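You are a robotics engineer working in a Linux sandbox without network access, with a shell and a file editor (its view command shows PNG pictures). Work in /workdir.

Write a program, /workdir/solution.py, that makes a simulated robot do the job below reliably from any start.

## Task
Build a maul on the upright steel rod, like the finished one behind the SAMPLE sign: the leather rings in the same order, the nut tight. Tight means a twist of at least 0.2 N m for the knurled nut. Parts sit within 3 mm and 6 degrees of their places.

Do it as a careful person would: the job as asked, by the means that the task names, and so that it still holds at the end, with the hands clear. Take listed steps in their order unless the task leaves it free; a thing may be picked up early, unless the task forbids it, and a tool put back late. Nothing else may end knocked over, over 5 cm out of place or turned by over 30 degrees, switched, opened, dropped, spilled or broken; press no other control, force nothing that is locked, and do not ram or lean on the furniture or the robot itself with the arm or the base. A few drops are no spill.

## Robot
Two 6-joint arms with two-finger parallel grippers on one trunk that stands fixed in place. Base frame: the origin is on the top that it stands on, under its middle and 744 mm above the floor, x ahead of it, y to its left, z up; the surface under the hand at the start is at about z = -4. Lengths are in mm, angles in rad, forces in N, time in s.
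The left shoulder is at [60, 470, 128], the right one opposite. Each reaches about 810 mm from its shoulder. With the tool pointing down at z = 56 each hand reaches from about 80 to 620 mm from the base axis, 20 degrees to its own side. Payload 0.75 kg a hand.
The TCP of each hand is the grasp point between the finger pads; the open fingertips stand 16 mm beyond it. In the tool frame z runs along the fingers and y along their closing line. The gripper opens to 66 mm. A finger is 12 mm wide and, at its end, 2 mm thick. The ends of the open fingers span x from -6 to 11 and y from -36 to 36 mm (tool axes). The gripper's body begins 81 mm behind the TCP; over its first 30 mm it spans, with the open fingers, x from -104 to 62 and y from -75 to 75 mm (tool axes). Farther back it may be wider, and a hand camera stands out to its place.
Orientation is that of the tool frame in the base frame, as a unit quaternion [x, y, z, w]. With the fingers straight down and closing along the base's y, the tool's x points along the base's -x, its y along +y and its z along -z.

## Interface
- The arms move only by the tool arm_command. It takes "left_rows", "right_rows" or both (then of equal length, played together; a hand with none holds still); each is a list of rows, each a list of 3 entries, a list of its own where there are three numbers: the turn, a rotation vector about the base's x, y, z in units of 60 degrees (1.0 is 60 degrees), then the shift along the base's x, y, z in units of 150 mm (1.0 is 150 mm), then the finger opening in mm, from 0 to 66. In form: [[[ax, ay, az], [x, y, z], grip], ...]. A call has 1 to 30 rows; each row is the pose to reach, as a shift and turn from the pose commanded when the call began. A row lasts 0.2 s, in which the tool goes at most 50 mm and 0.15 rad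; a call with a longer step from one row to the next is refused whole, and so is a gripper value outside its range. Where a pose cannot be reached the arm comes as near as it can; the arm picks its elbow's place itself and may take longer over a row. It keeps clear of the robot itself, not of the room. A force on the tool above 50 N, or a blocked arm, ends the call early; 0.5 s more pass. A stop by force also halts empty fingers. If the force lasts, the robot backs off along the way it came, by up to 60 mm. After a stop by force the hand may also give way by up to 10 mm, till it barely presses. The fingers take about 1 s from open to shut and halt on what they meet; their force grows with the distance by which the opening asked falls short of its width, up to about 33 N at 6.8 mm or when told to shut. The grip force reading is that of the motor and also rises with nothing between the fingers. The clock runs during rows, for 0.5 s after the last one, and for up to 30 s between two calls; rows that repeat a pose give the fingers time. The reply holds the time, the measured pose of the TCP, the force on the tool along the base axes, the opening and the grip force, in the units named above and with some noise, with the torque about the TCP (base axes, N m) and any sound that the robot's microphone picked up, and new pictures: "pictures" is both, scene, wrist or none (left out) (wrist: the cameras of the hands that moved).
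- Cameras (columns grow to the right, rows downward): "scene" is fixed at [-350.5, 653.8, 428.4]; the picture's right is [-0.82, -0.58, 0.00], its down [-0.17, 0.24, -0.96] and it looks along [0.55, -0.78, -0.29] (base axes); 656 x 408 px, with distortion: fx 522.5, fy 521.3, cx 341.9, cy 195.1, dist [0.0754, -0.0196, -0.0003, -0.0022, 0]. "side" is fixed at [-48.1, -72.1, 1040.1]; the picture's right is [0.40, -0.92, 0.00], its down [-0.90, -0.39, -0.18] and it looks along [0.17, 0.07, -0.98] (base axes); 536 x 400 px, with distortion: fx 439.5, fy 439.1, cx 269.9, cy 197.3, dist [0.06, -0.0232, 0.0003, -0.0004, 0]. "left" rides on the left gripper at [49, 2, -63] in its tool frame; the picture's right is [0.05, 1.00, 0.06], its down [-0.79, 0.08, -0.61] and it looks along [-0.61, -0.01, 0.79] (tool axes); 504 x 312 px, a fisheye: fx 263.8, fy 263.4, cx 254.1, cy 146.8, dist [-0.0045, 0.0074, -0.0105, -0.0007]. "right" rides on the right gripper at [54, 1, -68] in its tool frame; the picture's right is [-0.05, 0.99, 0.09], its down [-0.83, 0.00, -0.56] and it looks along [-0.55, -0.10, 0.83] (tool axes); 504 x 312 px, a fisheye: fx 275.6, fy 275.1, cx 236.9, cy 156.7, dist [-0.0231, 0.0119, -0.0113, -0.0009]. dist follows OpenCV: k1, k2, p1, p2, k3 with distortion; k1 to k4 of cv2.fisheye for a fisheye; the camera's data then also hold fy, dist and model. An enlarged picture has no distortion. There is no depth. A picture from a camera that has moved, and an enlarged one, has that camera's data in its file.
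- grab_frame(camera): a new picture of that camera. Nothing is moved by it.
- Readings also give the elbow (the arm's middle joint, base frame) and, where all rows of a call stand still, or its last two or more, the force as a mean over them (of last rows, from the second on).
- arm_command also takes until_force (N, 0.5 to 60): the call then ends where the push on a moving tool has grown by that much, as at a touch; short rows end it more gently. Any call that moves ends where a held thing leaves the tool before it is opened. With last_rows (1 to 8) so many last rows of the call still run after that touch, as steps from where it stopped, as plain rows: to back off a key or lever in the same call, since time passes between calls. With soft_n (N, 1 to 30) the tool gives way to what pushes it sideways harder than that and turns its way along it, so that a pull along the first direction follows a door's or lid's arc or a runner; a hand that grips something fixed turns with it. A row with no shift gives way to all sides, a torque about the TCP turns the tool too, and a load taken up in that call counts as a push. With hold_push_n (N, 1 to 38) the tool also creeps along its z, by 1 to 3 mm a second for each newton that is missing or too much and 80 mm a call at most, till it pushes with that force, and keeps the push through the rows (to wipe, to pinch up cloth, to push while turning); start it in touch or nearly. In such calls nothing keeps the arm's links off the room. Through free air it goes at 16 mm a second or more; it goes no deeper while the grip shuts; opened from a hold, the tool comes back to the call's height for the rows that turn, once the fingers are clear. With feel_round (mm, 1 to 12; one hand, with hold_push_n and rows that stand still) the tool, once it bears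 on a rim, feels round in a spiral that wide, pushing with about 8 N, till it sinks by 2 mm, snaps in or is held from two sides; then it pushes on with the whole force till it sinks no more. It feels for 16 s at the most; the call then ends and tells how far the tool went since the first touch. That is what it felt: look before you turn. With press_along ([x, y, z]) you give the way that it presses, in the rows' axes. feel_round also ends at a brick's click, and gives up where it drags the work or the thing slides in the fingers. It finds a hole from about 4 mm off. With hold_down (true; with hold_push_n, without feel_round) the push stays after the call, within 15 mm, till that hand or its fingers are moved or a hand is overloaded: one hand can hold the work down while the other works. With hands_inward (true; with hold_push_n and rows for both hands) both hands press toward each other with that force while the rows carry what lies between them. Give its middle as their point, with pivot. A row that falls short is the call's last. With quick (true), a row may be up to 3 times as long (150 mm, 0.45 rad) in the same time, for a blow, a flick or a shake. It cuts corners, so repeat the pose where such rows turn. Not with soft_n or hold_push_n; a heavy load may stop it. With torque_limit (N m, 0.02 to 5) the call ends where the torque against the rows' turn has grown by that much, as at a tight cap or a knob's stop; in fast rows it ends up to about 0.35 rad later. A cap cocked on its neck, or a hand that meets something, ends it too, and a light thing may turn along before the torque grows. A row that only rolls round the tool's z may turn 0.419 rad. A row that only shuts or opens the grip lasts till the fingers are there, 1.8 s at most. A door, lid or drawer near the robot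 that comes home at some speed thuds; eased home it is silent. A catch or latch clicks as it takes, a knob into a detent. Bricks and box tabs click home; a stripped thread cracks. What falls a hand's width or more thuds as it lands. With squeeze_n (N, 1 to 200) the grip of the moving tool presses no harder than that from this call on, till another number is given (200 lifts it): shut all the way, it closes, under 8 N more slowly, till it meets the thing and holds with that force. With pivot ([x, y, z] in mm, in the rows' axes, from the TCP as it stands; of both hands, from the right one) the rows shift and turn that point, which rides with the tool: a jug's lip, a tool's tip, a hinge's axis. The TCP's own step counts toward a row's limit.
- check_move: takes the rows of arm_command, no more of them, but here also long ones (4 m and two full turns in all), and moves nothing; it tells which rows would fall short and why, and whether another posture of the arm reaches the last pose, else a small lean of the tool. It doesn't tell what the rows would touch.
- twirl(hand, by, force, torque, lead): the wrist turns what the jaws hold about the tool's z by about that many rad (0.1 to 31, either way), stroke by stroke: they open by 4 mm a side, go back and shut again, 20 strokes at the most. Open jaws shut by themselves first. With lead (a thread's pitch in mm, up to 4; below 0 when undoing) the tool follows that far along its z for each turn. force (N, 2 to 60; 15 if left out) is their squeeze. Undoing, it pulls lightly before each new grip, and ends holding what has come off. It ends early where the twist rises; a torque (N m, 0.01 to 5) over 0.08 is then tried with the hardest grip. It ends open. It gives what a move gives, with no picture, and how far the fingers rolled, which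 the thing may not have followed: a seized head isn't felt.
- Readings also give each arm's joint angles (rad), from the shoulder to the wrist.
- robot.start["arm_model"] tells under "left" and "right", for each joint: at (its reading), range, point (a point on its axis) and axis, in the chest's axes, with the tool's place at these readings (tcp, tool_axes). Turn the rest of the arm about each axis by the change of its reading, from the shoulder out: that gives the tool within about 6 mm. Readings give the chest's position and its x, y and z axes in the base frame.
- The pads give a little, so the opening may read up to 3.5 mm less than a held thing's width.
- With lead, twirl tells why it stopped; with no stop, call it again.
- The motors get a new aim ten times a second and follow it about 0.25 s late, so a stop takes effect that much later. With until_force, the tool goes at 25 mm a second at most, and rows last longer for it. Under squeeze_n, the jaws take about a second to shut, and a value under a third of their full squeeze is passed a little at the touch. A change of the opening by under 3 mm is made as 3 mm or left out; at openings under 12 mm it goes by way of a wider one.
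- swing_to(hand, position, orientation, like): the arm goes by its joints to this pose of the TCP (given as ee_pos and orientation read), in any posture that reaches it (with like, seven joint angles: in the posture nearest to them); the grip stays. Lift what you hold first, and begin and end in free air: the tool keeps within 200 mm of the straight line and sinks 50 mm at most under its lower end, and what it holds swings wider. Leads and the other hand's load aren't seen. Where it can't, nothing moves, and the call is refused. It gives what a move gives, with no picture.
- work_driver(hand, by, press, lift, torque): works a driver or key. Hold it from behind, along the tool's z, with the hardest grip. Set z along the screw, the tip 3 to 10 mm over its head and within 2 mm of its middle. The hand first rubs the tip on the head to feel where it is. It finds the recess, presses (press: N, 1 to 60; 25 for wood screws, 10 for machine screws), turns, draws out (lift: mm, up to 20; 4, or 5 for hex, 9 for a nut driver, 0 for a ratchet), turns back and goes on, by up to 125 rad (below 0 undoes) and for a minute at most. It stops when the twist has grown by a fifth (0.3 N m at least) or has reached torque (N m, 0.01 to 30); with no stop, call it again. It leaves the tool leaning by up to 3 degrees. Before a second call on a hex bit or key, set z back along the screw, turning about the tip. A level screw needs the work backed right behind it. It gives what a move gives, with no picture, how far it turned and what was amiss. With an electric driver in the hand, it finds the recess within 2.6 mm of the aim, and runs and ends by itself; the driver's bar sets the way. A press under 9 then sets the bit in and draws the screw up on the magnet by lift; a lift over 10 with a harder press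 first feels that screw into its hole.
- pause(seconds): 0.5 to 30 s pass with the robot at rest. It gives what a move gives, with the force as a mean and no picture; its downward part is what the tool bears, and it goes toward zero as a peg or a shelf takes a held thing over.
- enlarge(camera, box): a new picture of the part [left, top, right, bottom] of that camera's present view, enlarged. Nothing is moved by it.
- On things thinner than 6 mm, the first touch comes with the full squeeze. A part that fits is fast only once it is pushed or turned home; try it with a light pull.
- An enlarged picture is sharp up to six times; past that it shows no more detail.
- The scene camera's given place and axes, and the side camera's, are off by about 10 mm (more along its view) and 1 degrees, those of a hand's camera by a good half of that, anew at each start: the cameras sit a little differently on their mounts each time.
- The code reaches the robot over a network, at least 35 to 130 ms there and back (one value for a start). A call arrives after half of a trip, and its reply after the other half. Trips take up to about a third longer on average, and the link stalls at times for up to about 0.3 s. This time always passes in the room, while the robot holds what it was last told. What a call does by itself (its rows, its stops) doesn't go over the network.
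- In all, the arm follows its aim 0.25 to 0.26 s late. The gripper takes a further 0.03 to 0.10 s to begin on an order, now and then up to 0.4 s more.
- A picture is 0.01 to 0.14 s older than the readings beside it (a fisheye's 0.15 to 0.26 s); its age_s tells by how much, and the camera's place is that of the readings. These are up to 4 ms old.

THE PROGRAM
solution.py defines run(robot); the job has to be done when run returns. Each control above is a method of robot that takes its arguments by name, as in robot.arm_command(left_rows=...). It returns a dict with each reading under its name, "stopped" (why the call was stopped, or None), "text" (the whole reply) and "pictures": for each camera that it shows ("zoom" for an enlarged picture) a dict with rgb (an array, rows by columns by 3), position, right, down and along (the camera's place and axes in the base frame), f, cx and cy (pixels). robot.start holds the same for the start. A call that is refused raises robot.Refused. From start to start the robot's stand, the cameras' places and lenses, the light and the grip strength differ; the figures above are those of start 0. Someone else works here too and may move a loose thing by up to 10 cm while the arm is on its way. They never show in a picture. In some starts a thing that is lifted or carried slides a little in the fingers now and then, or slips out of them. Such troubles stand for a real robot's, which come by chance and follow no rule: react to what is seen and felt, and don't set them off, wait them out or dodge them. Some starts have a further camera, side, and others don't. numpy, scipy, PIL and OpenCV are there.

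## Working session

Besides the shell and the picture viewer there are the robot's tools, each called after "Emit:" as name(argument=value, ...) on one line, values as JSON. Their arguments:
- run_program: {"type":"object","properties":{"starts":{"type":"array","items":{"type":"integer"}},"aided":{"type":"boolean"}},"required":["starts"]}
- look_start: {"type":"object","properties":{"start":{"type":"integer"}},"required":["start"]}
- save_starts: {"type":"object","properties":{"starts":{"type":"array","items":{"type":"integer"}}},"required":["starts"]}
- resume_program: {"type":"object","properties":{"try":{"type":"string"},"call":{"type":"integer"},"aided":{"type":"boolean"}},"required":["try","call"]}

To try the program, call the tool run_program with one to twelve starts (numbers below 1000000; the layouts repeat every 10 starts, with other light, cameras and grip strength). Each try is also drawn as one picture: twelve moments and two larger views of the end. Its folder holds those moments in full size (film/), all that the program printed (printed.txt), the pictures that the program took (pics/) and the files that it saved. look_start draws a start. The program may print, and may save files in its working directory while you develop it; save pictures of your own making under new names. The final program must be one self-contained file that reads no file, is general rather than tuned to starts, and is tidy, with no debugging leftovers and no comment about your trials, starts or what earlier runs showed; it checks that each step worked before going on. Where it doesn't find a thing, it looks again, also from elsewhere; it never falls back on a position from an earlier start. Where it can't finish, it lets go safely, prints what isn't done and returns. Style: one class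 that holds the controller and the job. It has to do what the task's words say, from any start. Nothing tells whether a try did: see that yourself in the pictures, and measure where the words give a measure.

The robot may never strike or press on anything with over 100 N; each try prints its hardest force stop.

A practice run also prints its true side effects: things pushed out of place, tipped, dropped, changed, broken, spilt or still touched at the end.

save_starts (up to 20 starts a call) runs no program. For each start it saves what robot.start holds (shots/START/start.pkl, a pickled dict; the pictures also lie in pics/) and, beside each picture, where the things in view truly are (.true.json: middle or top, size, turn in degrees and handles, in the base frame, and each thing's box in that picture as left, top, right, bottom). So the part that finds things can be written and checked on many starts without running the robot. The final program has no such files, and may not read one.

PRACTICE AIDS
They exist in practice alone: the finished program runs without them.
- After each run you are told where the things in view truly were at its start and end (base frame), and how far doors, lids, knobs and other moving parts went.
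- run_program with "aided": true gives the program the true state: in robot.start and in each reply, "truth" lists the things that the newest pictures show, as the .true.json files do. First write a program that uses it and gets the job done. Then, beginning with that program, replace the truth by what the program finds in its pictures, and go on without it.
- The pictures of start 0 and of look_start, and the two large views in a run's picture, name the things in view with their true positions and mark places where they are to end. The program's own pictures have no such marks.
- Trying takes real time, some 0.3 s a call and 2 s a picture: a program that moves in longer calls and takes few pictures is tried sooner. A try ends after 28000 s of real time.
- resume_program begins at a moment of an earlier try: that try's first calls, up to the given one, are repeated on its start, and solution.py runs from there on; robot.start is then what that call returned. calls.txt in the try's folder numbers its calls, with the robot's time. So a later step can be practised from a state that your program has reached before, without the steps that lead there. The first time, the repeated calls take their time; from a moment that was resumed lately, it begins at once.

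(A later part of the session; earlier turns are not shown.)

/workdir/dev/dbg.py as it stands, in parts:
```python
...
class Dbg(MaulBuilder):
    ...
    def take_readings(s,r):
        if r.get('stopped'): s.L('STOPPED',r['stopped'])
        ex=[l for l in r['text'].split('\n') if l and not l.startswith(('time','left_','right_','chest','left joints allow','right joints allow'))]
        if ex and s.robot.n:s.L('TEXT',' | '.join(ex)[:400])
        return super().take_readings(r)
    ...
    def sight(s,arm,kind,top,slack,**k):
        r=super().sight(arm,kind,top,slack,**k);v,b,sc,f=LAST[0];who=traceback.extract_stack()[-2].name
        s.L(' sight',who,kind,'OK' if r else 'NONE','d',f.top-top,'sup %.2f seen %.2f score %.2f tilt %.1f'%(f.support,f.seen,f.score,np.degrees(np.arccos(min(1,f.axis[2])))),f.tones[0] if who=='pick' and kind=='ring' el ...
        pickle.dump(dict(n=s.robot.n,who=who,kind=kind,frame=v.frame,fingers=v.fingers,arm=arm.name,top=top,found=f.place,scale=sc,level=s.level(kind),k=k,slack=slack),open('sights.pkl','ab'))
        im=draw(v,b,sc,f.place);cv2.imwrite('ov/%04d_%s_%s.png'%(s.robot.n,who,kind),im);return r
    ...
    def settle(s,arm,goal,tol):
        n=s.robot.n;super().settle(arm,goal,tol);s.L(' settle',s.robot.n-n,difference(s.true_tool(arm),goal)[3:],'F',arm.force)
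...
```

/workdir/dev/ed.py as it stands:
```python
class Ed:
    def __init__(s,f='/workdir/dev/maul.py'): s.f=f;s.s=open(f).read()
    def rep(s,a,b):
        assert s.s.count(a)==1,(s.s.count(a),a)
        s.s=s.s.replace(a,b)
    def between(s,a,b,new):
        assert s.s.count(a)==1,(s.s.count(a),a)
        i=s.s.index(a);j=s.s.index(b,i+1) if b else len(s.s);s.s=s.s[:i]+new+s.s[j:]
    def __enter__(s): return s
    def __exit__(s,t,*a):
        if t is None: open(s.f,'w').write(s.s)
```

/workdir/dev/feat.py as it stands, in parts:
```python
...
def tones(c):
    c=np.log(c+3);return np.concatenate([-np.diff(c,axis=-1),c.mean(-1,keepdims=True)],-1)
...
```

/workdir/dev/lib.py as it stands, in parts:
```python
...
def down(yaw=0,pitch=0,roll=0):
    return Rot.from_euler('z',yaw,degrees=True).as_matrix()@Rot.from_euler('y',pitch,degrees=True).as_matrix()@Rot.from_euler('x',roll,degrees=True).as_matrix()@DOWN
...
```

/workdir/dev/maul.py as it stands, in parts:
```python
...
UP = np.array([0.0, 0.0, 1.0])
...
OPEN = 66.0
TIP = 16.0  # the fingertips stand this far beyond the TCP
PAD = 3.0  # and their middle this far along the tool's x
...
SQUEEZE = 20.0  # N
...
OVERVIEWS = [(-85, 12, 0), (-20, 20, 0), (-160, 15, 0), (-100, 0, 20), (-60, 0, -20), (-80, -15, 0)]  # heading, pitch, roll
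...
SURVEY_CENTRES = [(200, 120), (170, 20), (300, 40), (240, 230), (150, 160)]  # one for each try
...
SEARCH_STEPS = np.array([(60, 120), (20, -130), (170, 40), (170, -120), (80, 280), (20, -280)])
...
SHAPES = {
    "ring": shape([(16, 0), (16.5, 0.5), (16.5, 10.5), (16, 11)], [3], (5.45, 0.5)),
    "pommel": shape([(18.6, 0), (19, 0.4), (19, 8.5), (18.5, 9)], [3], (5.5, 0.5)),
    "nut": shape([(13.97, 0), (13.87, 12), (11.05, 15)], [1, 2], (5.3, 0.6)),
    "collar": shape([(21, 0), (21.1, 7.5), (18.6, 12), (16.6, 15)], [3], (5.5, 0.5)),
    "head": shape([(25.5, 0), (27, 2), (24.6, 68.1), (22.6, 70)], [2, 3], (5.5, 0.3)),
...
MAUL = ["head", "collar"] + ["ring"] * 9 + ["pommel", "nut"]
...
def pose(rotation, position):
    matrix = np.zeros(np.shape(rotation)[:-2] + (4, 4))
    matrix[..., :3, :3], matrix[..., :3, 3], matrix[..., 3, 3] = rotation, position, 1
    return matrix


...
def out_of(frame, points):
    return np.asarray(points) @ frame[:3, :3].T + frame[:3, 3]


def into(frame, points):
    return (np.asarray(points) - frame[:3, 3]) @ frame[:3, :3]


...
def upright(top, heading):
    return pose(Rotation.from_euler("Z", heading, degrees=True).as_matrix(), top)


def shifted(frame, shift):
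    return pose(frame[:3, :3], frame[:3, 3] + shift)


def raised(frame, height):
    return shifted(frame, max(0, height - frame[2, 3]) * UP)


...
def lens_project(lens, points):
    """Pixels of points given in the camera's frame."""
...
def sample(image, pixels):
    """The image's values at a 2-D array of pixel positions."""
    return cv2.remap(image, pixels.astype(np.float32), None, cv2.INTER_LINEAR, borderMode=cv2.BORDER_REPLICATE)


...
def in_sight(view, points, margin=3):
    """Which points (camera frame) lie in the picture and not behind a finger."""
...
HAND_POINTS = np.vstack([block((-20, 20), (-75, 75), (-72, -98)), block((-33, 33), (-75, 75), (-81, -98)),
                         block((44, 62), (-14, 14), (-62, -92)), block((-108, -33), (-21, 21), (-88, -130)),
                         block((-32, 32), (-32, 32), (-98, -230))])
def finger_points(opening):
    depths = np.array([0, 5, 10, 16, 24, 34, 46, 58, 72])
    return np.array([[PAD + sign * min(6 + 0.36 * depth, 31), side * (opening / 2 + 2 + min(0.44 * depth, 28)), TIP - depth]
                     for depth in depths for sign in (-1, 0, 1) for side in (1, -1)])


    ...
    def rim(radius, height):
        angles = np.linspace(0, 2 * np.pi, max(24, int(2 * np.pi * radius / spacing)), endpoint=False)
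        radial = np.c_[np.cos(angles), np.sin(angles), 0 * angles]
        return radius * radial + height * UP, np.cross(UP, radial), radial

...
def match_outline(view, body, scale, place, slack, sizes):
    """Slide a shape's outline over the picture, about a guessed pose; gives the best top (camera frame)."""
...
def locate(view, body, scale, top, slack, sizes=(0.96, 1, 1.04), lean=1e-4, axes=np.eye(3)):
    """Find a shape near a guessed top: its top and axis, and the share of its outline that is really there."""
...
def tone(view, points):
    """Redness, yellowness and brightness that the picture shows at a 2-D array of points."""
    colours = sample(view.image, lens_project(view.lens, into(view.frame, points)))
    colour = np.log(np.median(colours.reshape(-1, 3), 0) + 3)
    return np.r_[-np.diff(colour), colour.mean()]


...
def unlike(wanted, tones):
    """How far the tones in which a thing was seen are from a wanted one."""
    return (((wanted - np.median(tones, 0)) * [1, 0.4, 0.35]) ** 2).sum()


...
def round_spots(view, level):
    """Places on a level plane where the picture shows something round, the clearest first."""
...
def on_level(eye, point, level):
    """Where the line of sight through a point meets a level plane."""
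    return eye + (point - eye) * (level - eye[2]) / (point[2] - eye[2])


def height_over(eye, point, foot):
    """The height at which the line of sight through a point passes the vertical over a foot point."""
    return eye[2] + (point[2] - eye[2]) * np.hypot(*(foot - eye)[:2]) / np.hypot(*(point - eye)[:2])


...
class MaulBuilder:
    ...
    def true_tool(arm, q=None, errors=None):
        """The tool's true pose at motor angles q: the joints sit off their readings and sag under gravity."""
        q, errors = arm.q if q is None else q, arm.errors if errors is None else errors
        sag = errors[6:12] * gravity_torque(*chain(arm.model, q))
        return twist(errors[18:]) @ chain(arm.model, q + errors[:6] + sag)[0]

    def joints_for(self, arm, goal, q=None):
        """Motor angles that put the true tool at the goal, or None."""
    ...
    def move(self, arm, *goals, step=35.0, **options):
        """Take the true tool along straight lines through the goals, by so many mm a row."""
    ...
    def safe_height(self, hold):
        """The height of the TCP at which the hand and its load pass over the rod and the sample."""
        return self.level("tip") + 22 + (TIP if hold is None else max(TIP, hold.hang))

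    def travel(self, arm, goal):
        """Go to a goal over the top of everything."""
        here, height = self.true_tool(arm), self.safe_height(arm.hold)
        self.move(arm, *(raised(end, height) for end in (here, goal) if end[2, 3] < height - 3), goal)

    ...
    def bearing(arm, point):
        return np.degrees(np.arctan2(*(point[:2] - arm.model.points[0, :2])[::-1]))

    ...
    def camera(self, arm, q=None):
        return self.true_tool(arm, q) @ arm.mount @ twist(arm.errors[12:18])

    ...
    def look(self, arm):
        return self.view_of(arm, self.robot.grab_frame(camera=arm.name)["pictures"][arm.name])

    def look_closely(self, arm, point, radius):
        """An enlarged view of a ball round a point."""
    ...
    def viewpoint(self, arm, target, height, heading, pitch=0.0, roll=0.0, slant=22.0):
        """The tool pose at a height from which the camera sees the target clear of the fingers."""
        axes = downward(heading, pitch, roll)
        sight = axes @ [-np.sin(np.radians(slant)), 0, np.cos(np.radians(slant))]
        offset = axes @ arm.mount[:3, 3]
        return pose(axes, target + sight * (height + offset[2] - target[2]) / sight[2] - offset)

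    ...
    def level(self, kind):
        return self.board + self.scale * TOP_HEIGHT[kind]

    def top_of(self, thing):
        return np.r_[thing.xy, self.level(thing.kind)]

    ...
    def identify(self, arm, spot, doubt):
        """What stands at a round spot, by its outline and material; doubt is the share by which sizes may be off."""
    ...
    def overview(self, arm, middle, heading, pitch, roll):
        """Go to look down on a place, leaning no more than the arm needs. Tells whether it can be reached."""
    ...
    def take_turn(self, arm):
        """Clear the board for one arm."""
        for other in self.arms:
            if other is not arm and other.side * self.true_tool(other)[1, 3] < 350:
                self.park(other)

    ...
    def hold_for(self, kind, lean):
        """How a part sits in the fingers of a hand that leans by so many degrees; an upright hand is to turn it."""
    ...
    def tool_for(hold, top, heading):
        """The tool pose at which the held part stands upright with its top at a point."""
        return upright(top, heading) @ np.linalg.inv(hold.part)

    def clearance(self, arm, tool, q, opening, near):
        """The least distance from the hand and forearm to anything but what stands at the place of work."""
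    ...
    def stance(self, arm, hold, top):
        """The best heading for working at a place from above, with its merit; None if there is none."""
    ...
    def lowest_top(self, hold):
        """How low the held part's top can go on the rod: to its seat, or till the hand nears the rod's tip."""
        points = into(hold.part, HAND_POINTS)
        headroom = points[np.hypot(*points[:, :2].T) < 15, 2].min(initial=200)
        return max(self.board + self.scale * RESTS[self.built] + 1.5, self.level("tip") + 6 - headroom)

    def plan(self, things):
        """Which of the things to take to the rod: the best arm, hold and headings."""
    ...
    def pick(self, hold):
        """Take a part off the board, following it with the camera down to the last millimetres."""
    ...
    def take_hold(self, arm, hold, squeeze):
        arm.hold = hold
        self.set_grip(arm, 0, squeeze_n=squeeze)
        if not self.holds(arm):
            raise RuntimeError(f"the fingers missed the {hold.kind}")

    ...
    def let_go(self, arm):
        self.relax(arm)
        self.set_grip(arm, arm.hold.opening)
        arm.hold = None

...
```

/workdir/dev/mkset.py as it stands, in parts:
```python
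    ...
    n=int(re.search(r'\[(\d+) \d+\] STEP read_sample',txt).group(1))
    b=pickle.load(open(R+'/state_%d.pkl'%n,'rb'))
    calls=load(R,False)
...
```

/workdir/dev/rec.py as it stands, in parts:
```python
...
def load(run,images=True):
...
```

```bash
cd /workdir && sed -n 66,106p runs/022_start118/dbg.txt | cut -c1-330 | grep -v "sight pick\|settle"; cat > /tmp/c.py <<'EOF'
import sys,os; sys.path.insert(0,'/workdir/dev'); os.chdir('/tmp/rp')
from dbg import *
R='/workdir/runs/022_start118';b=pickle.load(open(R+'/state_310.pkl','rb'))
for c in load(R,False)[315:390]:
    MaulBuilder.take_readings(b,c['reply'])
    if c['name']!='arm_command':continue
    o=[]
    for a in b.arms:
        T=b.true_tool(a);P=out_of(T,np.vstack([HAND_POINTS,finger_points(a.opening)]))
        d=np.maximum(np.hypot(*(P[:,:2]-b.sample).T)-18,P[:,2]-b.level('tip')-3);o.append(d.min().round())
    print(c['n'],c['reply']['time'],list(c['args'])[0],b.true_tool(b.arms[0])[:3,3],o,b.arms[0].force,b.arms[0].q)
EOF
python3 /tmp/c.py
```

```text
[310 220] plan 2 ring [151.65  72.05] ('left', -92, -84, 'lean 30 merit 14.4') 1.8s
[321 237]  sight measure_hold ring OK d [-0.1   0.14  0.12] sup 1.00 seen 0.69 score 0.56 tilt 0.4 
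[321 237]  hold [ 0.57 -0.11 10.72] change deg [ 0.17 -0.18 -0.1 ] mm [ 0.06 -0.11 -0.18] open 29.7 w 31.1
[323 241]  sight measure_hold ring OK d [-0.04 -0.02 -0.03] sup 0.97 seen 0.70 score 0.48 tilt 0.1 
[323 241]  hold [ 0.57 -0.15 10.76] change deg [-0.    0.06  0.  ] mm [ 0.   -0.04  0.04] open 29.7 w 31.1
[324 241]  sight aim tip OK d [ 0.33 -1.15 -0.98] sup 0.94 seen 1.00 score 0.51 tilt 0.0 
     guide 11:(-0.4 -1.5 0.7|2) 6:(1.2 -0.1 0.1|2) 3:(0.7 -0.2 0.9|1) 3:(-1.7 1.1 -0.7|1) 2:(-0.2 0.1 -0.4|-2) -9:(-0.2 -0.8 0.9|3) -30:(0.1 -1.2 1.7|2) -50:(0.4 -0.7 1.4|2) -71:(0.0 0.4 -0.5|2) -92:(0.0 -0.8 0.2|2) -113:(-0.2 0.3 -0.1|3)
[338 262]  sight check_seat ring OK d [ 0.47 -1.12 -1.03] sup 0.74 seen 1.00 score 0.51 tilt 0.0 
[338 262] STEP add_part 3 attempt 0 real 562
[338 262] plan 3 ring [174.16 123.09] ('left', -102, -84, 'lean 30 merit 14.4') 1.8s
[347 275]  sight measure_hold ring NONE d [-3.24 -3.43 -2.79] sup 0.20 seen 0.83 score 0.20 tilt 2.8 
[348 275]  sight measure_hold ring NONE d [-2.24 -6.92  7.11] sup 0.30 seen 0.85 score 0.35 tilt 6.0 
[349 275]  sight measure_hold ring NONE d [-3.56 -4.12 -3.23] sup 0.21 seen 0.84 score 0.21 tilt 2.7 
[349 275] SETBACK RuntimeError('the ring has slipped') ['f', 'add_part', 'pick', 'measure_hold', 'measure_hold']
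[353 283] STEP add_part 3 attempt 1 real 588
[353 283] plan 3 ring [126.92  23.72] ('left', -96, -84, 'lean 30 merit 13.4') 1.6s
[364 297]  sight measure_hold ring OK d [-0.27 -1.77  1.44] sup 1.00 seen 0.68 score 0.53 tilt 0.3 
[364 297]  hold [-1.59 -0.08 10.69] change deg [ 0.04 -0.47 -0.02] mm [-2.27 -0.08 -0.37] open 30.1 w 31.1
[366 300]  sight measure_hold ring OK d [-0.    0.14  0.08] sup 0.99 seen 0.68 score 0.53 tilt 0.2 
[366 300]  hold [-1.51 -0.06 10.55] change deg [-0.05  0.09  0.03] mm [ 0.08  0.01 -0.14] open 30.1 w 31.1
[367 300]  sight aim tip OK d [ 0.34 -0.83 -0.97] sup 0.93 seen 1.00 score 0.51 tilt 0.0 
     guide 11:(1.4 -0.8 2.4|2) 6:(-0.5 -1.9 -0.1|2) 3:(-0.5 -1.4 1.3|3) 3:(-0.3 -0.3 0.0|1) -9:(0.4 0.7 0.1|1) -32:(-0.8 0.9 -1.1|2) -56:(0.3 0.9 1.0|3) -79:(0.0 -0.1 -0.2|2) -102:(-0.3 -0.7 1.2|2)
[379 318]  sight check_seat ring OK d [-0.12 -0.89 -1.11] sup 0.86 seen 1.00 score 0.50 tilt 0.0 
[379 318] STEP add_part 4 attempt 0 real 643
[379 318] plan 4 ring [235.36  96.71] ('left', -80, -84, 'lean 30 merit 10.9') 0.8s
316 232.8 left_rows [152.75  74.04  20.14] [np.float64(195.0), np.float64(155.0)] [ 1.5 -0.6  1.9] [ 1.26  0.16  2.24  0.61  0.25 -0.8 ]
317 234.0 left_rows [152.4   75.05  19.02] [np.float64(195.0), np.float64(155.0)] [ 0.9 -1.7  2.3] [ 1.26  0.16  2.24  0.61  0.25 -0.81]
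319 235.8 left_rows [152.39  74.97  18.91] [np.float64(195.0), np.float64(155.0)] [-0.19 -0.82  4.33] [ 1.27  0.16  2.24  0.59  0.25 -0.78]
320 237.4 left_rows [151.42  77.93  41.34] [np.float64(198.0), np.float64(155.0)] [-0.4  0.  -3.4] [ 1.27  0.09  2.23  0.44  0.31 -0.62]
322 240.9 left_rows [121.33 -78.33 247.32] [np.float64(114.0), np.float64(155.0)] [-0.7  6.6 -3.2] [ 1.47  0.32  1.15 -0.02  1.1   0.1 ]
325 242.6 left_rows [122.09 -79.83 233.91] [np.float64(113.0), np.float64(155.0)] [ 0.1 -8.   1.6] [ 1.47  0.32  1.2  -0.02  1.05  0.11]
326 243.9 left_rows [123.69 -78.47 228.36] [np.float64(110.0), np.float64(155.0)] [ 0.9 -6.7  2.1] [ 1.46  0.32  1.23 -0.02  1.03  0.11]
327 245.1 left_rows [123.15 -78.54 226.15] [np.float64(110.0), np.float64(155.0)] [ 0.3 -2.3  1.2] [ 1.46  0.32  1.24 -0.02  1.02  0.11]
328 246.2 left_rows [121.   -77.43 224.08] [np.float64(110.0), np.float64(155.0)] [-0.2  0.6  0.7] [ 1.46  0.32  1.24 -0.01  1.02  0.1 ]
329 247.4 left_rows [122.34 -78.35 223.87] [np.float64(109.0), np.float64(155.0)] [-1.2  4.7 -1.8] [ 1.46  0.32  1.24 -0.02  1.02  0.1 ]
330 249.9 left_rows [122.37 -79.17 214.19] [np.float64(109.0), np.float64(155.0)] [0.  0.  2.9] [ 1.46  0.32  1.27 -0.02  0.98  0.1 ]
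331 251.9 left_rows [122.65 -79.56 194.21] [np.float64(107.0), np.float64(155.0)] [ 0.4 -1.3  2.1] [ 1.46  0.32  1.34 -0.02  0.91  0.1 ]
332 253.9 left_rows [122.9  -79.01 173.22] [np.float64(99.0), np.float64(155.0)] [-0.1 -0.6  1.9] [ 1.46  0.33  1.4  -0.02  0.84  0.11]
333 255.8 left_rows [122.57 -78.1  150.57] [np.float64(93.0), np.float64(155.0)] [0.1 0.  1.7] [ 1.47  0.35  1.44 -0.02  0.79  0.11]
334 257.8 left_rows [122.56 -79.31 130.59] [np.float64(92.0), np.float64(155.0)] [ 0.5 -0.3  1.5] [ 1.47  0.37  1.48 -0.02  0.73  0.11]
335 259.7 left_rows [122.28 -78.21 109.52] [np.float64(93.0), np.float64(155.0)] [-0.8 -0.7  3. ] [ 1.47  0.38  1.53 -0.02  0.67  0.11]
336 260.7 left_rows [123.04 -78.78 109.85] [np.float64(92.0), np.float64(155.0)] [ 0.8 -2.5  0.4] [ 1.46  0.38  1.53 -0.02  0.67  0.11]
337 262.0 left_rows [123.56 -78.69 109.84] [np.float64(92.0), np.float64(155.0)] [ 0.35 -3.53  0.58] [ 1.46  0.38  1.53 -0.02  0.67  0.11]
339 268.5 left_rows [180.62 151.25  52.57] [np.float64(260.0), np.float64(155.0)] [ 0.2 -1.7  2.7] [ 1.01 -0.06  2.38  0.7   0.5  -1.24]
341 270.3 left_rows [174.93 127.72  30.89] [np.float64(239.0), np.float64(155.0)] [-1.4  3.6  0.8] [ 1.07  0.05  2.35  0.78  0.42 -1.28]
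343 271.5 left_rows [175.26 126.83  19.61] [np.float64(238.0), np.float64(155.0)] [ 0.7 -0.4  1.2] [ 1.07  0.08  2.35  0.85  0.4  -1.35]
345 273.1 left_rows [172.6  126.86  19.42] [np.float64(238.0), np.float64(155.0)] [-0.2  -1.27  2.92] [ 1.08  0.08  2.35  0.85  0.4  -1.36]
346 274.6 left_rows [171.86 128.91  42.38] [np.float64(240.0), np.float64(155.0)] [-0.2 -0.6 -4.2] [ 1.08  0.01  2.34  0.72  0.46 -1.2 ]
350 278.5 left_rows [176.2  124.96  42.04] [np.float64(236.0), np.float64(155.0)] [-0.1  0.1  3.1] [ 1.07  0.02  2.32  0.73  0.46 -1.22]
351 280.4 left_rows [174.78 126.21  21.12] [np.float64(238.0), np.float64(155.0)] [-0.7  0.9  2. ] [ 1.07  0.08  2.35  0.84  0.4  -1.35]
352 281.4 left_rows [174.62 126.94  20.49] [np.float64(238.0), np.float64(155.0)] [-1.2  0.7 -1.7] [ 1.08  0.08  2.35  0.83  0.4  -1.34]
353 282.7 left_rows [175.28 126.38  20.72] [np.float64(237.0), np.float64(155.0)] [-0.29  0.39 -0.52] [ 1.08  0.08  2.35  0.84  0.39 -1.34]
354 288.6 left_rows [129.14  52.18  56.57] [np.float64(186.0), np.float64(155.0)] [ 0.5 -0.1  2. ] [ 1.33  0.11  2.14  0.41  0.38 -0.6 ]
356 290.3 left_rows [127.54  27.98  29.74] [np.float64(166.0), np.float64(155.0)] [-1.4  3.5  0.9] [ 1.35  0.24  2.07  0.45  0.33 -0.63]
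358 291.5 left_rows [128.85  26.12  19.89] [np.float64(164.0), np.float64(155.0)] [1. 0. 2.] [ 1.35  0.26  2.08  0.49  0.3  -0.68]
359 292.7 left_rows [129.09  26.36  19.53] [np.float64(164.0), np.float64(155.0)] [ 0.1 -1.5  1.9] [ 1.35  0.26  2.08  0.49  0.3  -0.67]
360 293.8 left_rows [127.83  26.97  18.92] [np.float64(165.0), np.float64(155.0)] [ 0.2 -0.4  1.7] [ 1.35  0.26  2.08  0.51  0.3  -0.69]
362 295.6 left_rows [128.22  27.87  18.22] [np.float64(165.0), np.float64(155.0)] [ 0.23 -0.15  1.54] [ 1.35  0.26  2.08  0.5   0.31 -0.68]
363 297.2 left_rows [127.68  28.51  41.88] [np.float64(165.0), np.float64(155.0)] [ 0.4 -0.5 -3. ] [ 1.35  0.21  2.05  0.41  0.38 -0.59]
365 300.2 left_rows [120.74 -74.52 245.34] [np.float64(117.0), np.float64(155.0)] [-0.9  6.8 -3.1] [ 1.46  0.31  1.18 -0.01  1.1   0.11]
368 302.0 left_rows [123.72 -77.17 234.41] [np.float64(113.0), np.float64(156.0)] [ 0.2 -0.6  2.5] [ 1.46  0.31  1.21 -0.01  1.05  0.1 ]
369 303.3 left_rows [121.78 -78.23 227.  ] [np.float64(110.0), np.float64(156.0)] [-0.3 -2.   2.5] [ 1.46  0.32  1.23 -0.01  1.02  0.11]
370 304.5 left_rows [121.84 -77.84 225.38] [np.float64(110.0), np.float64(156.0)] [ 0.7 -7.1  2.8] [ 1.46  0.32  1.24 -0.01  1.02  0.11]
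371 305.6 left_rows [122.06 -76.81 223.62] [np.float64(110.0), np.float64(156.0)] [ 0.  -5.8  1.2] [ 1.46  0.32  1.24 -0.01  1.02  0.1 ]
372 308.2 left_rows [122.77 -75.85 212.19] [np.float64(111.0), np.float64(156.0)] [ 1.1 -7.3  1.4] [ 1.46  0.32  1.28 -0.01  0.99  0.1 ]
373 310.1 left_rows [121.5  -75.55 187.66] [np.float64(106.0), np.float64(156.0)] [-0.3 -1.6  2.4] [ 1.46  0.32  1.36 -0.01  0.9   0.1 ]
374 312.1 left_rows [122.68 -75.6  166.46] [np.float64(93.0), np.float64(156.0)] [ 0.6 -0.6  3. ] [ 1.46  0.33  1.42 -0.01  0.83  0.1 ]
375 314.1 left_rows [122.3  -76.63 141.92] [np.float64(93.0), np.float64(156.0)] [ 0.2 -0.9  1.9] [ 1.46  0.35  1.46 -0.02  0.77  0.11]
376 316.0 left_rows [122.05 -77.28 120.03] [np.float64(93.0), np.float64(156.0)] [ 0.  -0.5  2.3] [ 1.46  0.37  1.51 -0.01  0.71  0.09]
377 316.9 left_rows [121.51 -76.48 119.67] [np.float64(93.0), np.float64(156.0)] [0.3 0.4 0.7] [ 1.46  0.37  1.51 -0.    0.71  0.09]
378 318.3 left_rows [122.38 -76.48 119.58] [np.float64(92.0), np.float64(156.0)] [ 0.15  2.26 -1.03] [ 1.46  0.37  1.51 -0.01  0.71  0.1 ]
380 323.5 left_rows [233.97 126.02  54.29] [np.float64(231.0), np.float64(156.0)] [ 0.9 -0.9  2.4] [ 1.01  0.02  2.28  0.48  0.36 -0.71]
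382 325.2 left_rows [233.5  100.85  29.17] [np.float64(206.0), np.float64(156.0)] [-2.4  3.6  1.2] [ 1.05  0.14  2.22  0.53  0.29 -0.73]
384 326.4 left_rows [235.35 100.6   19.85] [np.float64(206.0), np.float64(156.0)] [ 0.9 -1.   1.3] [ 1.05  0.17  2.23  0.61  0.26 -0.81]
386 328.2 left_rows [235.66 100.93  19.03] [np.float64(206.0), np.float64(156.0)] [0.23 0.28 3.68] [ 1.05  0.17  2.23  0.59  0.25 -0.78]
387 329.8 left_rows [235.06 101.7   41.21] [np.float64(206.0), np.float64(156.0)] [ 0.5 -0.2 -3.6] [ 1.05  0.11  2.21  0.46  0.33 -0.64]
389 333.4 left_rows [123.18 -75.83 246.33] [np.float64(114.0), np.float64(156.0)] [-0.2  6.  -2.4] [ 1.46  0.31  1.17 -0.01  1.1   0.1 ]
```

```bash
cd /workdir && python3 - <<'EOF'
import re,glob,collections,numpy as np
np.set_printoptions(precision=2,suppress=True,linewidth=200)
S=collections.defaultdict(list)
for f in glob.glob('runs/02[012]*/dbg.txt'):
    for m in re.finditer(r'\[(\d+) \d+\]  sight (\w+) (\w+) (\w+) d \[(.*?)\] sup (\S+) seen (\S+) score (\S+)',open(f).read()):
        S[m[2],m[3]].append((float(m[6]),f[5:-8],m[1]))
for k,v in sorted(S.items()):
    v.sort();print(k,len(v),np.percentile([x[0] for x in v],[10,50]),v[:4] if v[0][0]<.72 else v[0])
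EOF
```

```text
('aim', 'tip') 222 [0.8  0.89] [(0.67, '022_start118', '298'), (0.67, '022_start118', '605'), (0.7, '022_start105', '431'), (0.71, '022_start118', '585')]
('check_seat', 'collar') 19 [0.79 0.86] [(0.54, '022_start109', '317'), (0.77, '021_start50', '314'), (0.79, '022_start100', '314'), (0.82, '021_start55', '313')]
('check_seat', 'head') 18 [0.81 0.83] (0.79, '021_start54', '284')
('check_seat', 'nut') 17 [0.84 0.9 ] (0.78, '021_start55', '571')
('check_seat', 'pommel') 17 [0.92 0.94] (0.89, '022_start118', '593')
('check_seat', 'ring') 160 [0.82 0.87] [(0.57, '022_start107', '330'), (0.59, '022_start104', '343'), (0.59, '022_start114', '347'), (0.65, '021_start55', '338')]
('find_tip', 'tip') 221 [0.85 0.93] [(0.52, '020_start43', '239'), (0.65, '022_start118', '249'), (0.72, '022_start106', '248'), (0.75, '022_start118', '243')]
('grip_nut', 'nut') 152 [0.86 0.89] [(0.04, '021_start54', '682'), (0.07, '021_start54', '667'), (0.08, '021_start54', '672'), (0.08, '021_start54', '677')]
('measure_hold', 'collar') 37 [0.98 0.99] (0.97, '021_start54', '296')
('measure_hold', 'head') 39 [0.97 0.99] [(0.52, '020_start43', '507'), (0.93, '022_start107', '262'), (0.95, '021_start54', '269'), (0.96, '022_start109', '280')]
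('measure_hold', 'nut') 36 [0.86 0.89] (0.86, '021_start52', '560')
('measure_hold', 'pommel') 35 [0.99 1.  ] (0.97, '022_start108', '552')
('measure_hold', 'ring') 335 [0.97 1.  ] [(0.2, '022_start118', '347'), (0.21, '022_start118', '349'), (0.3, '022_start118', '348'), (0.77, '022_start103', '432')]
('pick', 'collar') 57 [0.95 0.97] (0.75, '022_start118', '292')
('pick', 'head') 61 [0.86 0.95] [(0.14, '020_start46', '264'), (0.73, '022_start118', '268'), (0.76, '022_start105', '267'), (0.8, '022_start118', '264')]
('pick', 'nut') 57 [0.82 0.87] [(0.67, '022_start118', '599'), (0.7, '022_start118', '595'), (0.7, '022_start118', '597'), (0.73, '022_start108', '570')]
('pick', 'pommel') 54 [0.9  0.96] (0.79, '022_start118', '575')
('pick', 'ring') 493 [0.88 0.95] [(0.22, '021_start54', '336'), (0.38, '022_start109', '322'), (0.45, '021_start57', '414'), (0.74, '022_start107', '306')]
('read_sample', 'nut') 72 [0.8  0.83] (0.74, '022_start105', '263')
```

```bash
cd /workdir/dev && python3 - <<'EOF'
from ed import Ed
with Ed() as e:
    # ---- outlines from any side
    e.rep('''if k in body.creases else''','''if k in (0, *body.creases) else''')
    e.rep('''    if body.hole:
        bore, chamfer = body.hole
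        floor, along, radial = rim(bore, -body.height)
        through = np.hypot(*(floor + (eye - floor) * body.height / (eye[2] + body.height))[:, :2].T) < bore - 1.5
        facing = eye[2] + bore > radial @ eye
        points += [np.where(facing[:, None], bore * radial - chamfer * UP, (bore + chamfer) * radial), floor[through]]
        tangents += [along, along[through]]
''','''    if body.hole:
        bore, chamfer = body.hole
        floor, along, radial = rim(bore, -body.height)
        seen = np.full(len(floor), eye[2] < -body.height)
        if eye[2] > 0:
            seen = np.hypot(*(floor + (eye - floor) * body.height / (eye[2] + body.height))[:, :2].T) < bore - 1.5
            facing = eye[2] + bore > radial @ eye
            points.append(np.where(facing[:, None], bore * radial - chamfer * UP, (bore + chamfer) * radial))
            tangents.append(along)
        points.append(floor[seen])
        tangents.append(along[seen])
''')
    e.rep('''                  support=found.mean(), seen=len(found) / len(points))''','''                  support=found.mean(), seen=len(found) / len(points), merit=score + 0.5 * found.mean())''')
    # ---- colours
    e.between('def tone(view, points):','def side_tone','''def tone(view, points):
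    """The colour that the picture shows at a 2-D array of points, with gloss and shade played down."""
    colours = sample(view.image, lens_project(view.lens, into(view.frame, points)))
    colour = np.log(np.median(colours.reshape(-1, 3), 0) + 200)
    return colour - 0.65 * colour.mean()


def face_tone(view, body, scale, place):
    """The tone of a shape's top face."""
    angles = np.linspace(0, 2 * np.pi, 24, endpoint=False)
    radii = scale * body.profile[-1, 0] * np.linspace(0.64, 0.9, 4)[:, None, None]
    return tone(view, out_of(place, radii * np.c_[np.cos(angles), np.sin(angles), 0 * angles]))


''')
    e.between('def unlike(','def stack_edges','''def unlike(wanted, tones):
    """How far the tones in which a thing was seen are from a wanted one."""
    return np.linalg.norm(wanted - np.median(tones, 0))


''')
    e.between('    def identify(self','    def overview(self','''    def identify(self, arm, spot, doubt):
        """What may stand at a round spot, by its outline; doubt is the share by which sizes may be off."""
        view, options = self.look_closely(arm, spot, 65), []
        eye = view.frame[:3, 3]
        for kind in dict.fromkeys(["stand", *MAUL]):
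            body, top = SHAPES[kind], on_level(eye, spot, self.level(kind))
            found = locate(view, body, self.scale, top, 9, np.arange(1.04 - doubt, 0.97 + doubt, 0.04), doubt / 3)
            found.kind, found.xy = kind, on_level(eye, found.top, self.level(kind))[:2]
            found.tone = face_tone(view, body, self.scale, found.place)
            found.off_size = np.log(np.linalg.norm(found.top - eye) / np.linalg.norm(top - eye))
            if found.seen > 0.7 and abs(found.off_size) < doubt + 0.02 and found.merit > CLEAR:
                options.append(found)
        return options

    def recognise(self, arm, view, doubt):
        """The things that stand upright in a view. All their sizes have to be off by about the same share."""
        spots, finds, blanks = [], [], 0
        for spot in round_spots(view, self.level("ring")):
            if options := self.identify(arm, spot, doubt):
                spots.append(options)
            elif (blanks := blanks + 1) > 6:
                break
        common = np.median([0, *(max(options, key=merit).off_size for options in spots)])
        for options in spots:
            for found in options:
                found.merit -= 1.5 * abs(found.off_size - common)
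            found = max(options, key=merit)
            if found.merit > CLEAR and all(np.linalg.norm(found.xy - other.xy) > 20 for other in finds):
                finds.append(found)
        return finds

    def scan(self, arm, doubt=0.04):
        """Enter in the map what the hand's camera sees below it."""
        view = self.look(arm)
        finds = self.recognise(arm, view, doubt)
        pairs = [(found, thing) for found in finds for thing in self.things if found.kind == thing.kind]
        gaps = np.reshape([thing.xy - found.xy for found, thing in pairs], (-1, 2))
        votes = np.array([0.3 + 1 / (1 + (unlike(found.tone, thing.tones) / 0.07) ** 2) for found, thing in pairs])
        shift = max([np.zeros(2), *gaps[np.hypot(*gaps.T) < 3000 * doubt ** 2]],
                    key=lambda trial: votes @ np.exp(-(np.hypot(*(gaps - trial).T) / 14) ** 2))
        for found in finds:
            known = [thing for (same, thing), gap in zip(pairs, gaps) if same is found and np.hypot(*gap - shift) < 22]
            found.thing = known[0] if known else Record(kind=found.kind, tones=[])
            found.thing.xy = found.xy + shift
            found.thing.tones.append(found.tone)
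            self.things = [found.thing] + [other for other in self.things if other is not found.thing]
        return view, finds

    def drop_doubles(self):
        """Where two things are mapped at one place, keep the one seen last."""
        kept = []
        for thing in self.things:
            if all(np.linalg.norm(thing.xy - other.xy) > 22 for other in kept):
                kept.append(thing)
        self.things = kept

''')
    e.rep('from functools import partial\n','from functools import partial\nfrom itertools import product\nfrom operator import attrgetter\n')
    e.rep('TRIES = 5\n','CLEAR = 0.88  # the merit from which an outline counts as found\nTRIES = 5\n')
    e.rep('''def unit(v):''','''merit = attrgetter("merit")


def unit(v):''')
    e.rep('''        outer = self.scale * body.profile[-1, 0]
        found.view, found.kind, found.tones = view, kind, [face_tone(view, found.place, 0.55 * outer, outer)]
''','')
    e.rep('height_over(found.view.frame[:3, 3], found.top, top)','height_over(self.camera(arm)[:3, 3], found.top, top)')
    e.rep('''        rings = self.search(lambda thing: thing.kind == "ring", MAUL.count("ring"), self.stand.xy + SEARCH_STEPS[0])
        _, paired = linear_sum_assignment([[unlike(side, ring.tones) for ring in rings] for side in np.median(readings, 0)])
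        self.ring_tones = [np.median(rings[k].tones, 0) for k in paired]
''','''        rings = self.search("ring", MAUL.count("ring"))
        misfits = [[unlike(side, ring.tones) ** 2 for ring in rings] for side in np.median(readings, 0)]
        self.ring_tones = [np.median(rings[k].tones, 0) for k in linear_sum_assignment(misfits)[1]]
''')
    e.between('    def search(self','    def take_turn','''    def find_fallen(self, arm, view, kind, middle):
        """The pose of a part that lies on its side or upside down near a place; None if there is none."""
        body, eye, trials, options = SHAPES[kind], view.frame[:3, 3], [], []
        radius, height = self.scale * body.radius, self.scale * body.height
        attitudes = [(heading, 90) for heading in range(0, 180, 15)] + [(0, 180)] * (kind in ONE_WAY_UP)
        for step, (heading, tilt) in product(np.mgrid[-120:121:60, -120:121:60].reshape(2, -1).T, attitudes):
            axes, centre = tipped(heading, tilt), np.r_[middle + step, self.board + (radius, height / 2)[tilt > 90]]
            if in_sight(view, into(view.frame, centre), 12):
                top, score = match_outline(view, body, self.scale, pose(axes, centre + axes[:, 2] * height / 2), 32, [1])
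                centre = on_level(eye, out_of(view.frame, top) - axes[:, 2] * height / 2, centre[2])
                if all(np.linalg.norm(centre[:2] - thing.xy) > 20 for thing in self.things):
                    trials.append(Record(merit=score, centre=centre, heading=heading, tilt=tilt))
        for trial in sorted(trials, key=merit)[-5:]:
            view = self.look_closely(arm, trial.centre, 65)
            for axes in (tipped(trial.heading, trial.tilt), tipped(trial.heading, trial.tilt + 180)):
                found = locate(view, body, self.scale, trial.centre + axes[:, 2] * height / 2, 6, lean=0.1, axes=axes)
                found.fallen, found.centre = axes[2, 2] < 0.5, found.top - found.axis * height / 2
                found.merit -= abs(found.axis[2] - axes[2, 2])
                if found.seen > 0.7 and abs(found.centre[2] - trial.centre[2]) < 16 and found.merit > CLEAR:
                    options.append(found)
        best = max(options, key=merit, default=None)
        return best if best and best.fallen else None

    def search(self, kind, count=1):
        """Look round the last place of work, then all over the board, till so many parts that fit are mapped."""
        for middle in (self.last_place, *(self.stand.xy + step for step in SEARCH_STEPS)):
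            arm = self.arms[int(middle[1] < 0)]
            for attitude in OVERVIEWS[:3]:
                if len(self.fitting(kind)) < count and self.overview(arm, middle, *attitude):
                    view = self.scan(arm)[0]
                    self.drop_doubles()
                    if len(self.fitting(kind)) < count and (fallen := self.find_fallen(arm, view, kind, middle)):
                        middle = self.turn_up(kind, fallen)
        if len(self.fitting(kind)) < count:
            raise RuntimeError(f"a {kind} was not found")
        return self.fitting(kind)

''')
    e.between('    def comes_next','    # ------------------------------------------------------------ planning','''    def fitting(self, kind):
        """The mapped parts of a kind; of the rings, once the sample is read, those of the colour that comes next."""
        things = [thing for thing in self.things if thing.kind == kind]
        if kind != "ring" or not self.ring_tones:
            return things
        gaps = [[unlike(wanted, thing.tones) for wanted in self.ring_tones] for thing in things]
        wanted = self.built - MAUL.index("ring")
        return [thing for thing, gap in zip(things, gaps) if gap[wanted] < min(gap) + 0.2 * max(gap)]

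''')
    e.rep('self.last_place = np.array([200.0, 0.0])','self.last_place = np.array(SURVEY_CENTRES[0])')
    # ---- planning
    e.rep('''        contact = np.array([PAD if lean else 0.5, 0, TIP])''','''        contact = np.array([PAD if lean else 0.5, 0, TIP if lean < 40 else TIP - 4])''')
    e.rep('''        points = np.vstack([out_of(tool, np.vstack([HAND_POINTS, finger_points(opening)])), forearm.reshape(-1, 3)])
        aside = np.linalg.norm(points[:, None, :2] - posts[:, :2], axis=2) - posts[:, 2]
        return np.maximum(aside, points[:, 2:] - posts[:, 3]).min()
''','''        bulk = np.vstack([out_of(tool, HAND_POINTS), forearm.reshape(-1, 3)])
        points = np.vstack([bulk, out_of(tool, finger_points(opening))])
        aside = np.linalg.norm(points[:, None, :2] - posts[:, :2], axis=2) - posts[:, 2]
        return min(np.maximum(aside, points[:, 2:] - posts[:, 3]).min(), bulk[:, 2].min() - self.board)
''')
    e.between('    def stance(self','    def lowest_top','''    def stance(self, arm, hold, centre, tilt=0, heading=None):
        """The best heading for working on a tilted or upright part with its middle at a point; None if none will do."""
        options = []
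        for turn in range(-75, 76, 15) if heading is None else [0]:
            facing = self.bearing(arm, centre) + turn + 2 * tilt if heading is None else heading
            axes = tipped(facing, tilt)
            place = pose(axes, centre + axes[:, 2] * hold.height / 2)
            tool = place @ np.linalg.inv(hold.part)
            q = self.joints_for(arm, tool)
            if q is None or self.joints_for(arm, raised(tool, self.safe_height(hold) + 3), q) is None:
                continue
            room = self.clearance(arm, tool, q, hold.opening, centre)
            if room > 1 and abs(q[4]) > 0.25:
                options.append(Record(heading=facing, place=place, merit=min(room, 14) - 0.07 * abs(turn)))
        return max(options, key=merit, default=None)

''')
    e.between('    def plan(self','    # ------------------------------------------------------------ handling','''    def plan(self, things):
        """Which of the things to take to the rod: the best arm, hold and stances."""
        options = []
        for arm, thing in product(self.arms, things):
            for lean in (30, 20, 36):
                hold = self.hold_for(thing.kind, lean)
                start = self.stance(arm, hold, self.top_of(thing) - hold.height / 2 * UP)
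                finish = start and self.stance(arm, hold, np.r_[self.tip.xy, self.lowest_top(hold) - hold.height / 2])
                if finish:
                    hold.arm, hold.thing, hold.source, hold.heading = arm, thing, start.place, finish.heading
                    hold.merit = min(start.merit, finish.merit) + 0.02 * arm.side * thing.xy[1]
                    options.append(hold)
                    if start.merit > 6:
                        break
        hold = max(options, key=merit, default=None)
        gone = [hold.thing] if hold else things
        self.things = [thing for thing in self.things if all(thing is not other for other in gone)]
        if hold is None:
            raise RuntimeError(f"no hand can get at the {things[0].kind}")
        return hold

''')
EOF
grep -n "pick_heading\|source\|comes_next\|last_place" maul.py
```

```text
478:        self.last_place = np.array(SURVEY_CENTRES[0])
881:        for middle in (self.last_place, *(self.stand.xy + step for step in SEARCH_STEPS)):
971:                    hold.arm, hold.thing, hold.source, hold.heading = arm, thing, start.place, finish.heading
991:        over = shifted(self.tool_for(hold, top, hold.pick_heading), (hold.depth + 14) * UP)
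995:            if found is None or abs(found.top[2] - self.level(hold.kind)) > 7 or slack > 6 and not self.comes_next(found):
1000:                self.settle(arm, shifted(self.tool_for(hold, top, hold.pick_heading), above * UP), 2 if above else 1.2)
1003:        hold.source, hold.part = top, np.linalg.inv(self.true_tool(arm)) @ upright(top, hold.pick_heading)
1121:        hold = self.plan(self.search(self.comes_next, 1, self.last_place))
1126:            self.last_place = self.true_tool(hold.arm)[:2, 3]
1161:                    goal = self.tool_for(arm.hold, arm.hold.source + UP, arm.hold.pick_heading)
```

```bash
cd /workdir/dev && python3 - <<'EOF'
from ed import Ed
with Ed() as e:
    e.rep('''def upright(top, heading):
    return pose(Rotation.from_euler("Z", heading, degrees=True).as_matrix(), top)
''','''def tipped(heading, tilt=0.0):
    """A part's axes, its top tilted toward the heading (degrees)."""
    return Rotation.from_euler("ZY", [heading, tilt], degrees=True).as_matrix()
''')
    e.rep('return upright(top, heading) @ np.linalg.inv(hold.part)','return pose(tipped(heading), top) @ np.linalg.inv(hold.part)')
    e.rep('aside = upright(np.zeros(3), hold.heading)[:3, 0] *','aside = tipped(hold.heading)[:, 0] *')
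    e.rep('''MAUL = [''','''ONE_WAY_UP = ("head", "collar", "nut")
MAUL = [''')
    e.rep('''        for turn in range(-75, 76, 15) if heading is None else [0]:
            facing = self.bearing(arm, centre) + turn + 2 * tilt if heading is None else heading
            axes = tipped(facing, tilt)
''','''        handy = self.bearing(arm, centre) + (180 if tilt else 0) if heading is None else heading
        for turn in range(-75, 76, 15) if heading is None else [0]:
            axes = tipped(handy + turn, tilt)
''')
    e.rep('Record(heading=facing,','Record(heading=handy + turn,')
    e.rep('''    # ------------------------------------------------------------ handling
''','''    def plan_turn(self, kind, fallen):
        """How to bring a part from its side onto its foot, or from its top onto its side, at a free place."""
        on_side, heading = fallen.axis[2] > -0.5, np.degrees(np.arctan2(*fallen.axis[1::-1]))
        spots = [xy for xy in self.vacated if all(np.linalg.norm(xy - thing.xy) > 48 for thing in self.things)]
        options = []
        for arm, lean in product(self.arms, (42, 50, 58, 66, 74)):
            hold = self.hold_for(kind, lean)
            if on_side:
                start, tilt, rest = self.stance(arm, hold, fallen.centre, 90, heading), 0, hold.height / 2
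            else:
                start, tilt, rest = self.stance(arm, hold, fallen.centre), 90, self.scale * SHAPES[kind].radius
            flip = np.eye(4) if on_side else pose(tipped(0, 180), -hold.height * UP)
            for xy, cost in [(fallen.centre[:2], 6), *((xy, 0) for xy in spots[-2:])] if start else ():
                if finish := self.stance(arm, hold, np.r_[xy, self.board + rest + 1], tilt):
                    options.append(Record(**vars(hold) | dict(
                        arm=arm, part=hold.part @ flip, source=start.place @ flip, target=finish.place @ flip,
                        merit=min(start.merit, finish.merit) - cost)))
        if not options:
            raise RuntimeError(f"no hand can get at the fallen {kind}")
        return max(options, key=merit)

    # ------------------------------------------------------------ handling
''')
    e.between('        arm, top = hold.arm, self.top_of(hold.thing)','        hold.part[1, 3] = 0','''        arm, grasp, (axes, top) = hold.arm, np.linalg.inv(hold.part), (hold.source[:3, :3], hold.source[:3, 3])
        self.take_turn(arm)
        arm.grip = OPEN
        self.travel(arm, shifted(hold.source @ grasp, (hold.depth + 14) * UP) @ pose(np.eye(3), [12, 0, -25]))
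        for slack, above in ((16, hold.depth + 6), (6, 0), (5, None)):
            found = self.sight(arm, hold.kind, top, slack, sizes=MANY_SIZES, lean=0.1, axes=axes)
            if found is None or abs(found.top[2] - hold.source[2, 3]) > 14:
                raise RuntimeError(f"the {hold.kind} is no longer where it was")
            moved, top = np.linalg.norm(found.top - top), found.top
            if above is not None:
                arm.grip = hold.opening
                self.settle(arm, pose(axes, top + above * UP) @ grasp, 2 if above else 1.2)
        if moved > 3:
            raise RuntimeError(f"the {hold.kind} has moved")
        hold.source = pose(axes, top)
        hold.part = np.linalg.inv(self.true_tool(arm)) @ hold.source
''')
    e.s=e.s.replace('sizes=np.arange(0.88, 1.13, 0.04)','sizes=MANY_SIZES')
    e.rep('TRIES = 5\n','MANY_SIZES = np.arange(0.88, 1.13, 0.04)\nTRIES = 5\n')
    e.rep('self.take_hold(arm, hold, SQUEEZE)','self.take_hold(arm, hold)')
    e.rep('self.take_hold(arm, hold, 200)','self.take_hold(arm, hold)')
    e.rep('def take_hold(self, arm, hold, squeeze):','def take_hold(self, arm, hold):')
    e.rep('squeeze_n=squeeze)','squeeze_n=LEATHER_SQUEEZE if hold.kind == "ring" else 200)')
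    e.rep('\nSQUEEZE = 20.0','\nLEATHER_SQUEEZE = 20.0')
    e.rep('''    def measure_hold(self, arm):''','''    def set_down(self, arm, place):
        """Lower the held part to a pose on the board."""
        goal = place @ np.linalg.inv(arm.hold.part)
        self.travel(arm, shifted(goal, 20 * UP))
        self.move(arm, shifted(goal, UP), step=5, pressing=True)

    def turn_up(self, kind, fallen):
        """Give a fallen part a quarter turn toward upright. Tells where it was put."""
        hold = self.plan_turn(kind, fallen)
        self.pick(hold)
        self.set_down(hold.arm, hold.target)
        self.let_go(hold.arm)
        return hold.target[:2, 3]

    def measure_hold(self, arm):''')
    e.between('                    goal = self.tool_for(arm.hold, arm.hold.source','            except self.setbacks as setback:','''                    self.set_down(arm, arm.hold.source)
''')
    e.rep('''        hold = self.plan(self.search(self.comes_next, 1, self.last_place))
''','''        hold = self.plan(self.search(MAUL[self.built]))
        self.vacated.append(hold.thing.xy)
''')
    e.rep('''        self.sightings = []
''','''        self.vacated = []
        self.sightings = []
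''')
    e.rep('found.support > 0.55 and found.seen > 0.4','found.support > 0.55 and found.score > 0.25 and found.seen > 0.4')
EOF
cd ..; python3 - <<'EOF'
import re,glob,collections,numpy as np
S=collections.defaultdict(list)
for f in glob.glob('runs/02[012]*/dbg.txt'):
    for m in re.finditer(r'\[(\d+) \d+\]  sight (\w+) (\w+) OK d \[(.*?)\] sup (\S+) seen (\S+) score (\S+)',open(f).read()):
        S[m[2],m[3]].append(float(m[7]))
print({k:min(v) for k,v in S.items()})
EOF
cat > dev/ff.py <<'EOF'
"""feasibility of turning fallen parts"""
import sys,os,re; sys.path.insert(0,'/workdir/dev'); os.chdir('/tmp/rp')
from dbg import *
rng=np.random.default_rng(0)
for s in (100,106,107,108):
    R='/workdir/runs/022_start%d'%s;n=int(re.search(r'\[(\d+) \d+\] STEP add_part',open(R+'/dbg.txt').read()).group(1))
    for kind,gone in(('head',['head']),('collar',['head','collar']),('nut',['head','collar','pommel','nut','ring'])):
        b=pickle.load(open(R+'/state_%d.pkl'%n,'rb'))
        home=[t.xy for t in b.things if t.kind==kind][0];b.things=[t for t in b.things if t.kind not in gone];b.vacated=[home];b.built=MAUL.index(kind)
        b.arms[1].q=b.joints_for(b.arms[1],b.viewpoint(b.arms[1],np.r_[home,0],295,85,12,0,26))
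        o=[];t=time.time()
        for h in list(range(0,360,30))+[None]:
            while 1:
                xy=home+rng.normal(0,35,2)
                if all(np.linalg.norm(xy-t.xy)>50 for t in b.things):break
            f=Record(axis=-UP if h is None else tipped(h,90)[:,2],centre=np.r_[xy,b.board+b.scale*(SHAPES[kind].height/2 if h is None else SHAPES[kind].radius)])
            try: p=b.plan_turn(kind,f);o.append('%s%.0f/%.0f'%(p.arm.name[0],np.degrees(np.arccos(abs(p.part[2,2]))),p.merit))
            except RuntimeError: o.append('--')
        print(s,kind,*o,'%.1fs'%((time.time()-t)/13))
EOF
python3 dev/ff.py
```

```text
{('find_tip', 'tip'): 0.4, ('read_sample', 'nut'): 0.46, ('pick', 'head'): 0.37, ('measure_hold', 'head'): 0.27, ('check_seat', 'head'): 0.32, ('pick', 'collar'): 0.5, ('measure_hold', 'collar'): 0.41, ('aim', 'tip'): 0.4, ('check_seat', 'collar'): 0.37, ('pick', 'ring'): 0.56, ('measure_hold', 'ring'): 0.45, ('check_seat', 'ring'): 0.28, ('pick', 'pommel'): 0.54, ('measure_hold', 'pommel'): 0.47, ('check_seat', 'pommel'): 0.31, ('pick', 'nut'): 0.5, ('measure_hold', 'nut'): 0.39, ('check_seat', 'nut'): 0.43, ('grip_nut', 'nut'): 0.43}
100 head r50/13 -- r74/12 -- r66/12 r50/13 r74/11 r50/13 r58/12 r50/13 r50/13 r50/13 r50/12 0.9s
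100 collar r50/9 r50/4 -- -- -- r50/9 r42/2 r50/9 r50/9 -- r50/9 r50/9 r42/7 0.8s
100 nut -- -- -- -- -- -- r50/9 r50/3 -- -- r50/9 r50/9 r50/8 0.5s
106 head r58/10 r66/10 -- r66/10 r50/10 r42/11 r42/11 -- r74/10 r42/11 r42/11 r42/11 r50/9 0.7s
106 collar r50/6 r50/6 -- -- r50/6 r50/6 r50/6 r50/6 -- -- -- r50/6 -- 0.7s
106 nut -- -- -- -- -- -- -- r50/8 r50/9 -- r50/9 -- r50/8 0.4s
107 head r74/14 r74/14 -- -- r74/13 r58/14 r58/14 r58/14 r74/10 r58/14 r58/14 r58/14 r42/13 0.9s
107 collar r50/9 r50/9 -- -- -- r50/3 r50/9 r50/9 r50/9 r42/7 r50/9 r50/9 r50/8 0.9s
107 nut -- -- -- -- -- -- -- r50/9 r50/9 r50/9 r50/9 r50/9 r50/8 0.7s
108 head r58/10 -- r74/7 -- -- r42/10 r74/7 r66/9 -- r74/3 r42/10 r42/10 r50/9 0.6s
108 collar -- -- -- -- r50/6 r50/6 r50/6 r50/4 -- -- -- r50/6 r50/4 0.6s
108 nut -- -- -- -- -- -- r50/8 r50/8 r50/8 -- -- r50/7 -- 0.5s
```

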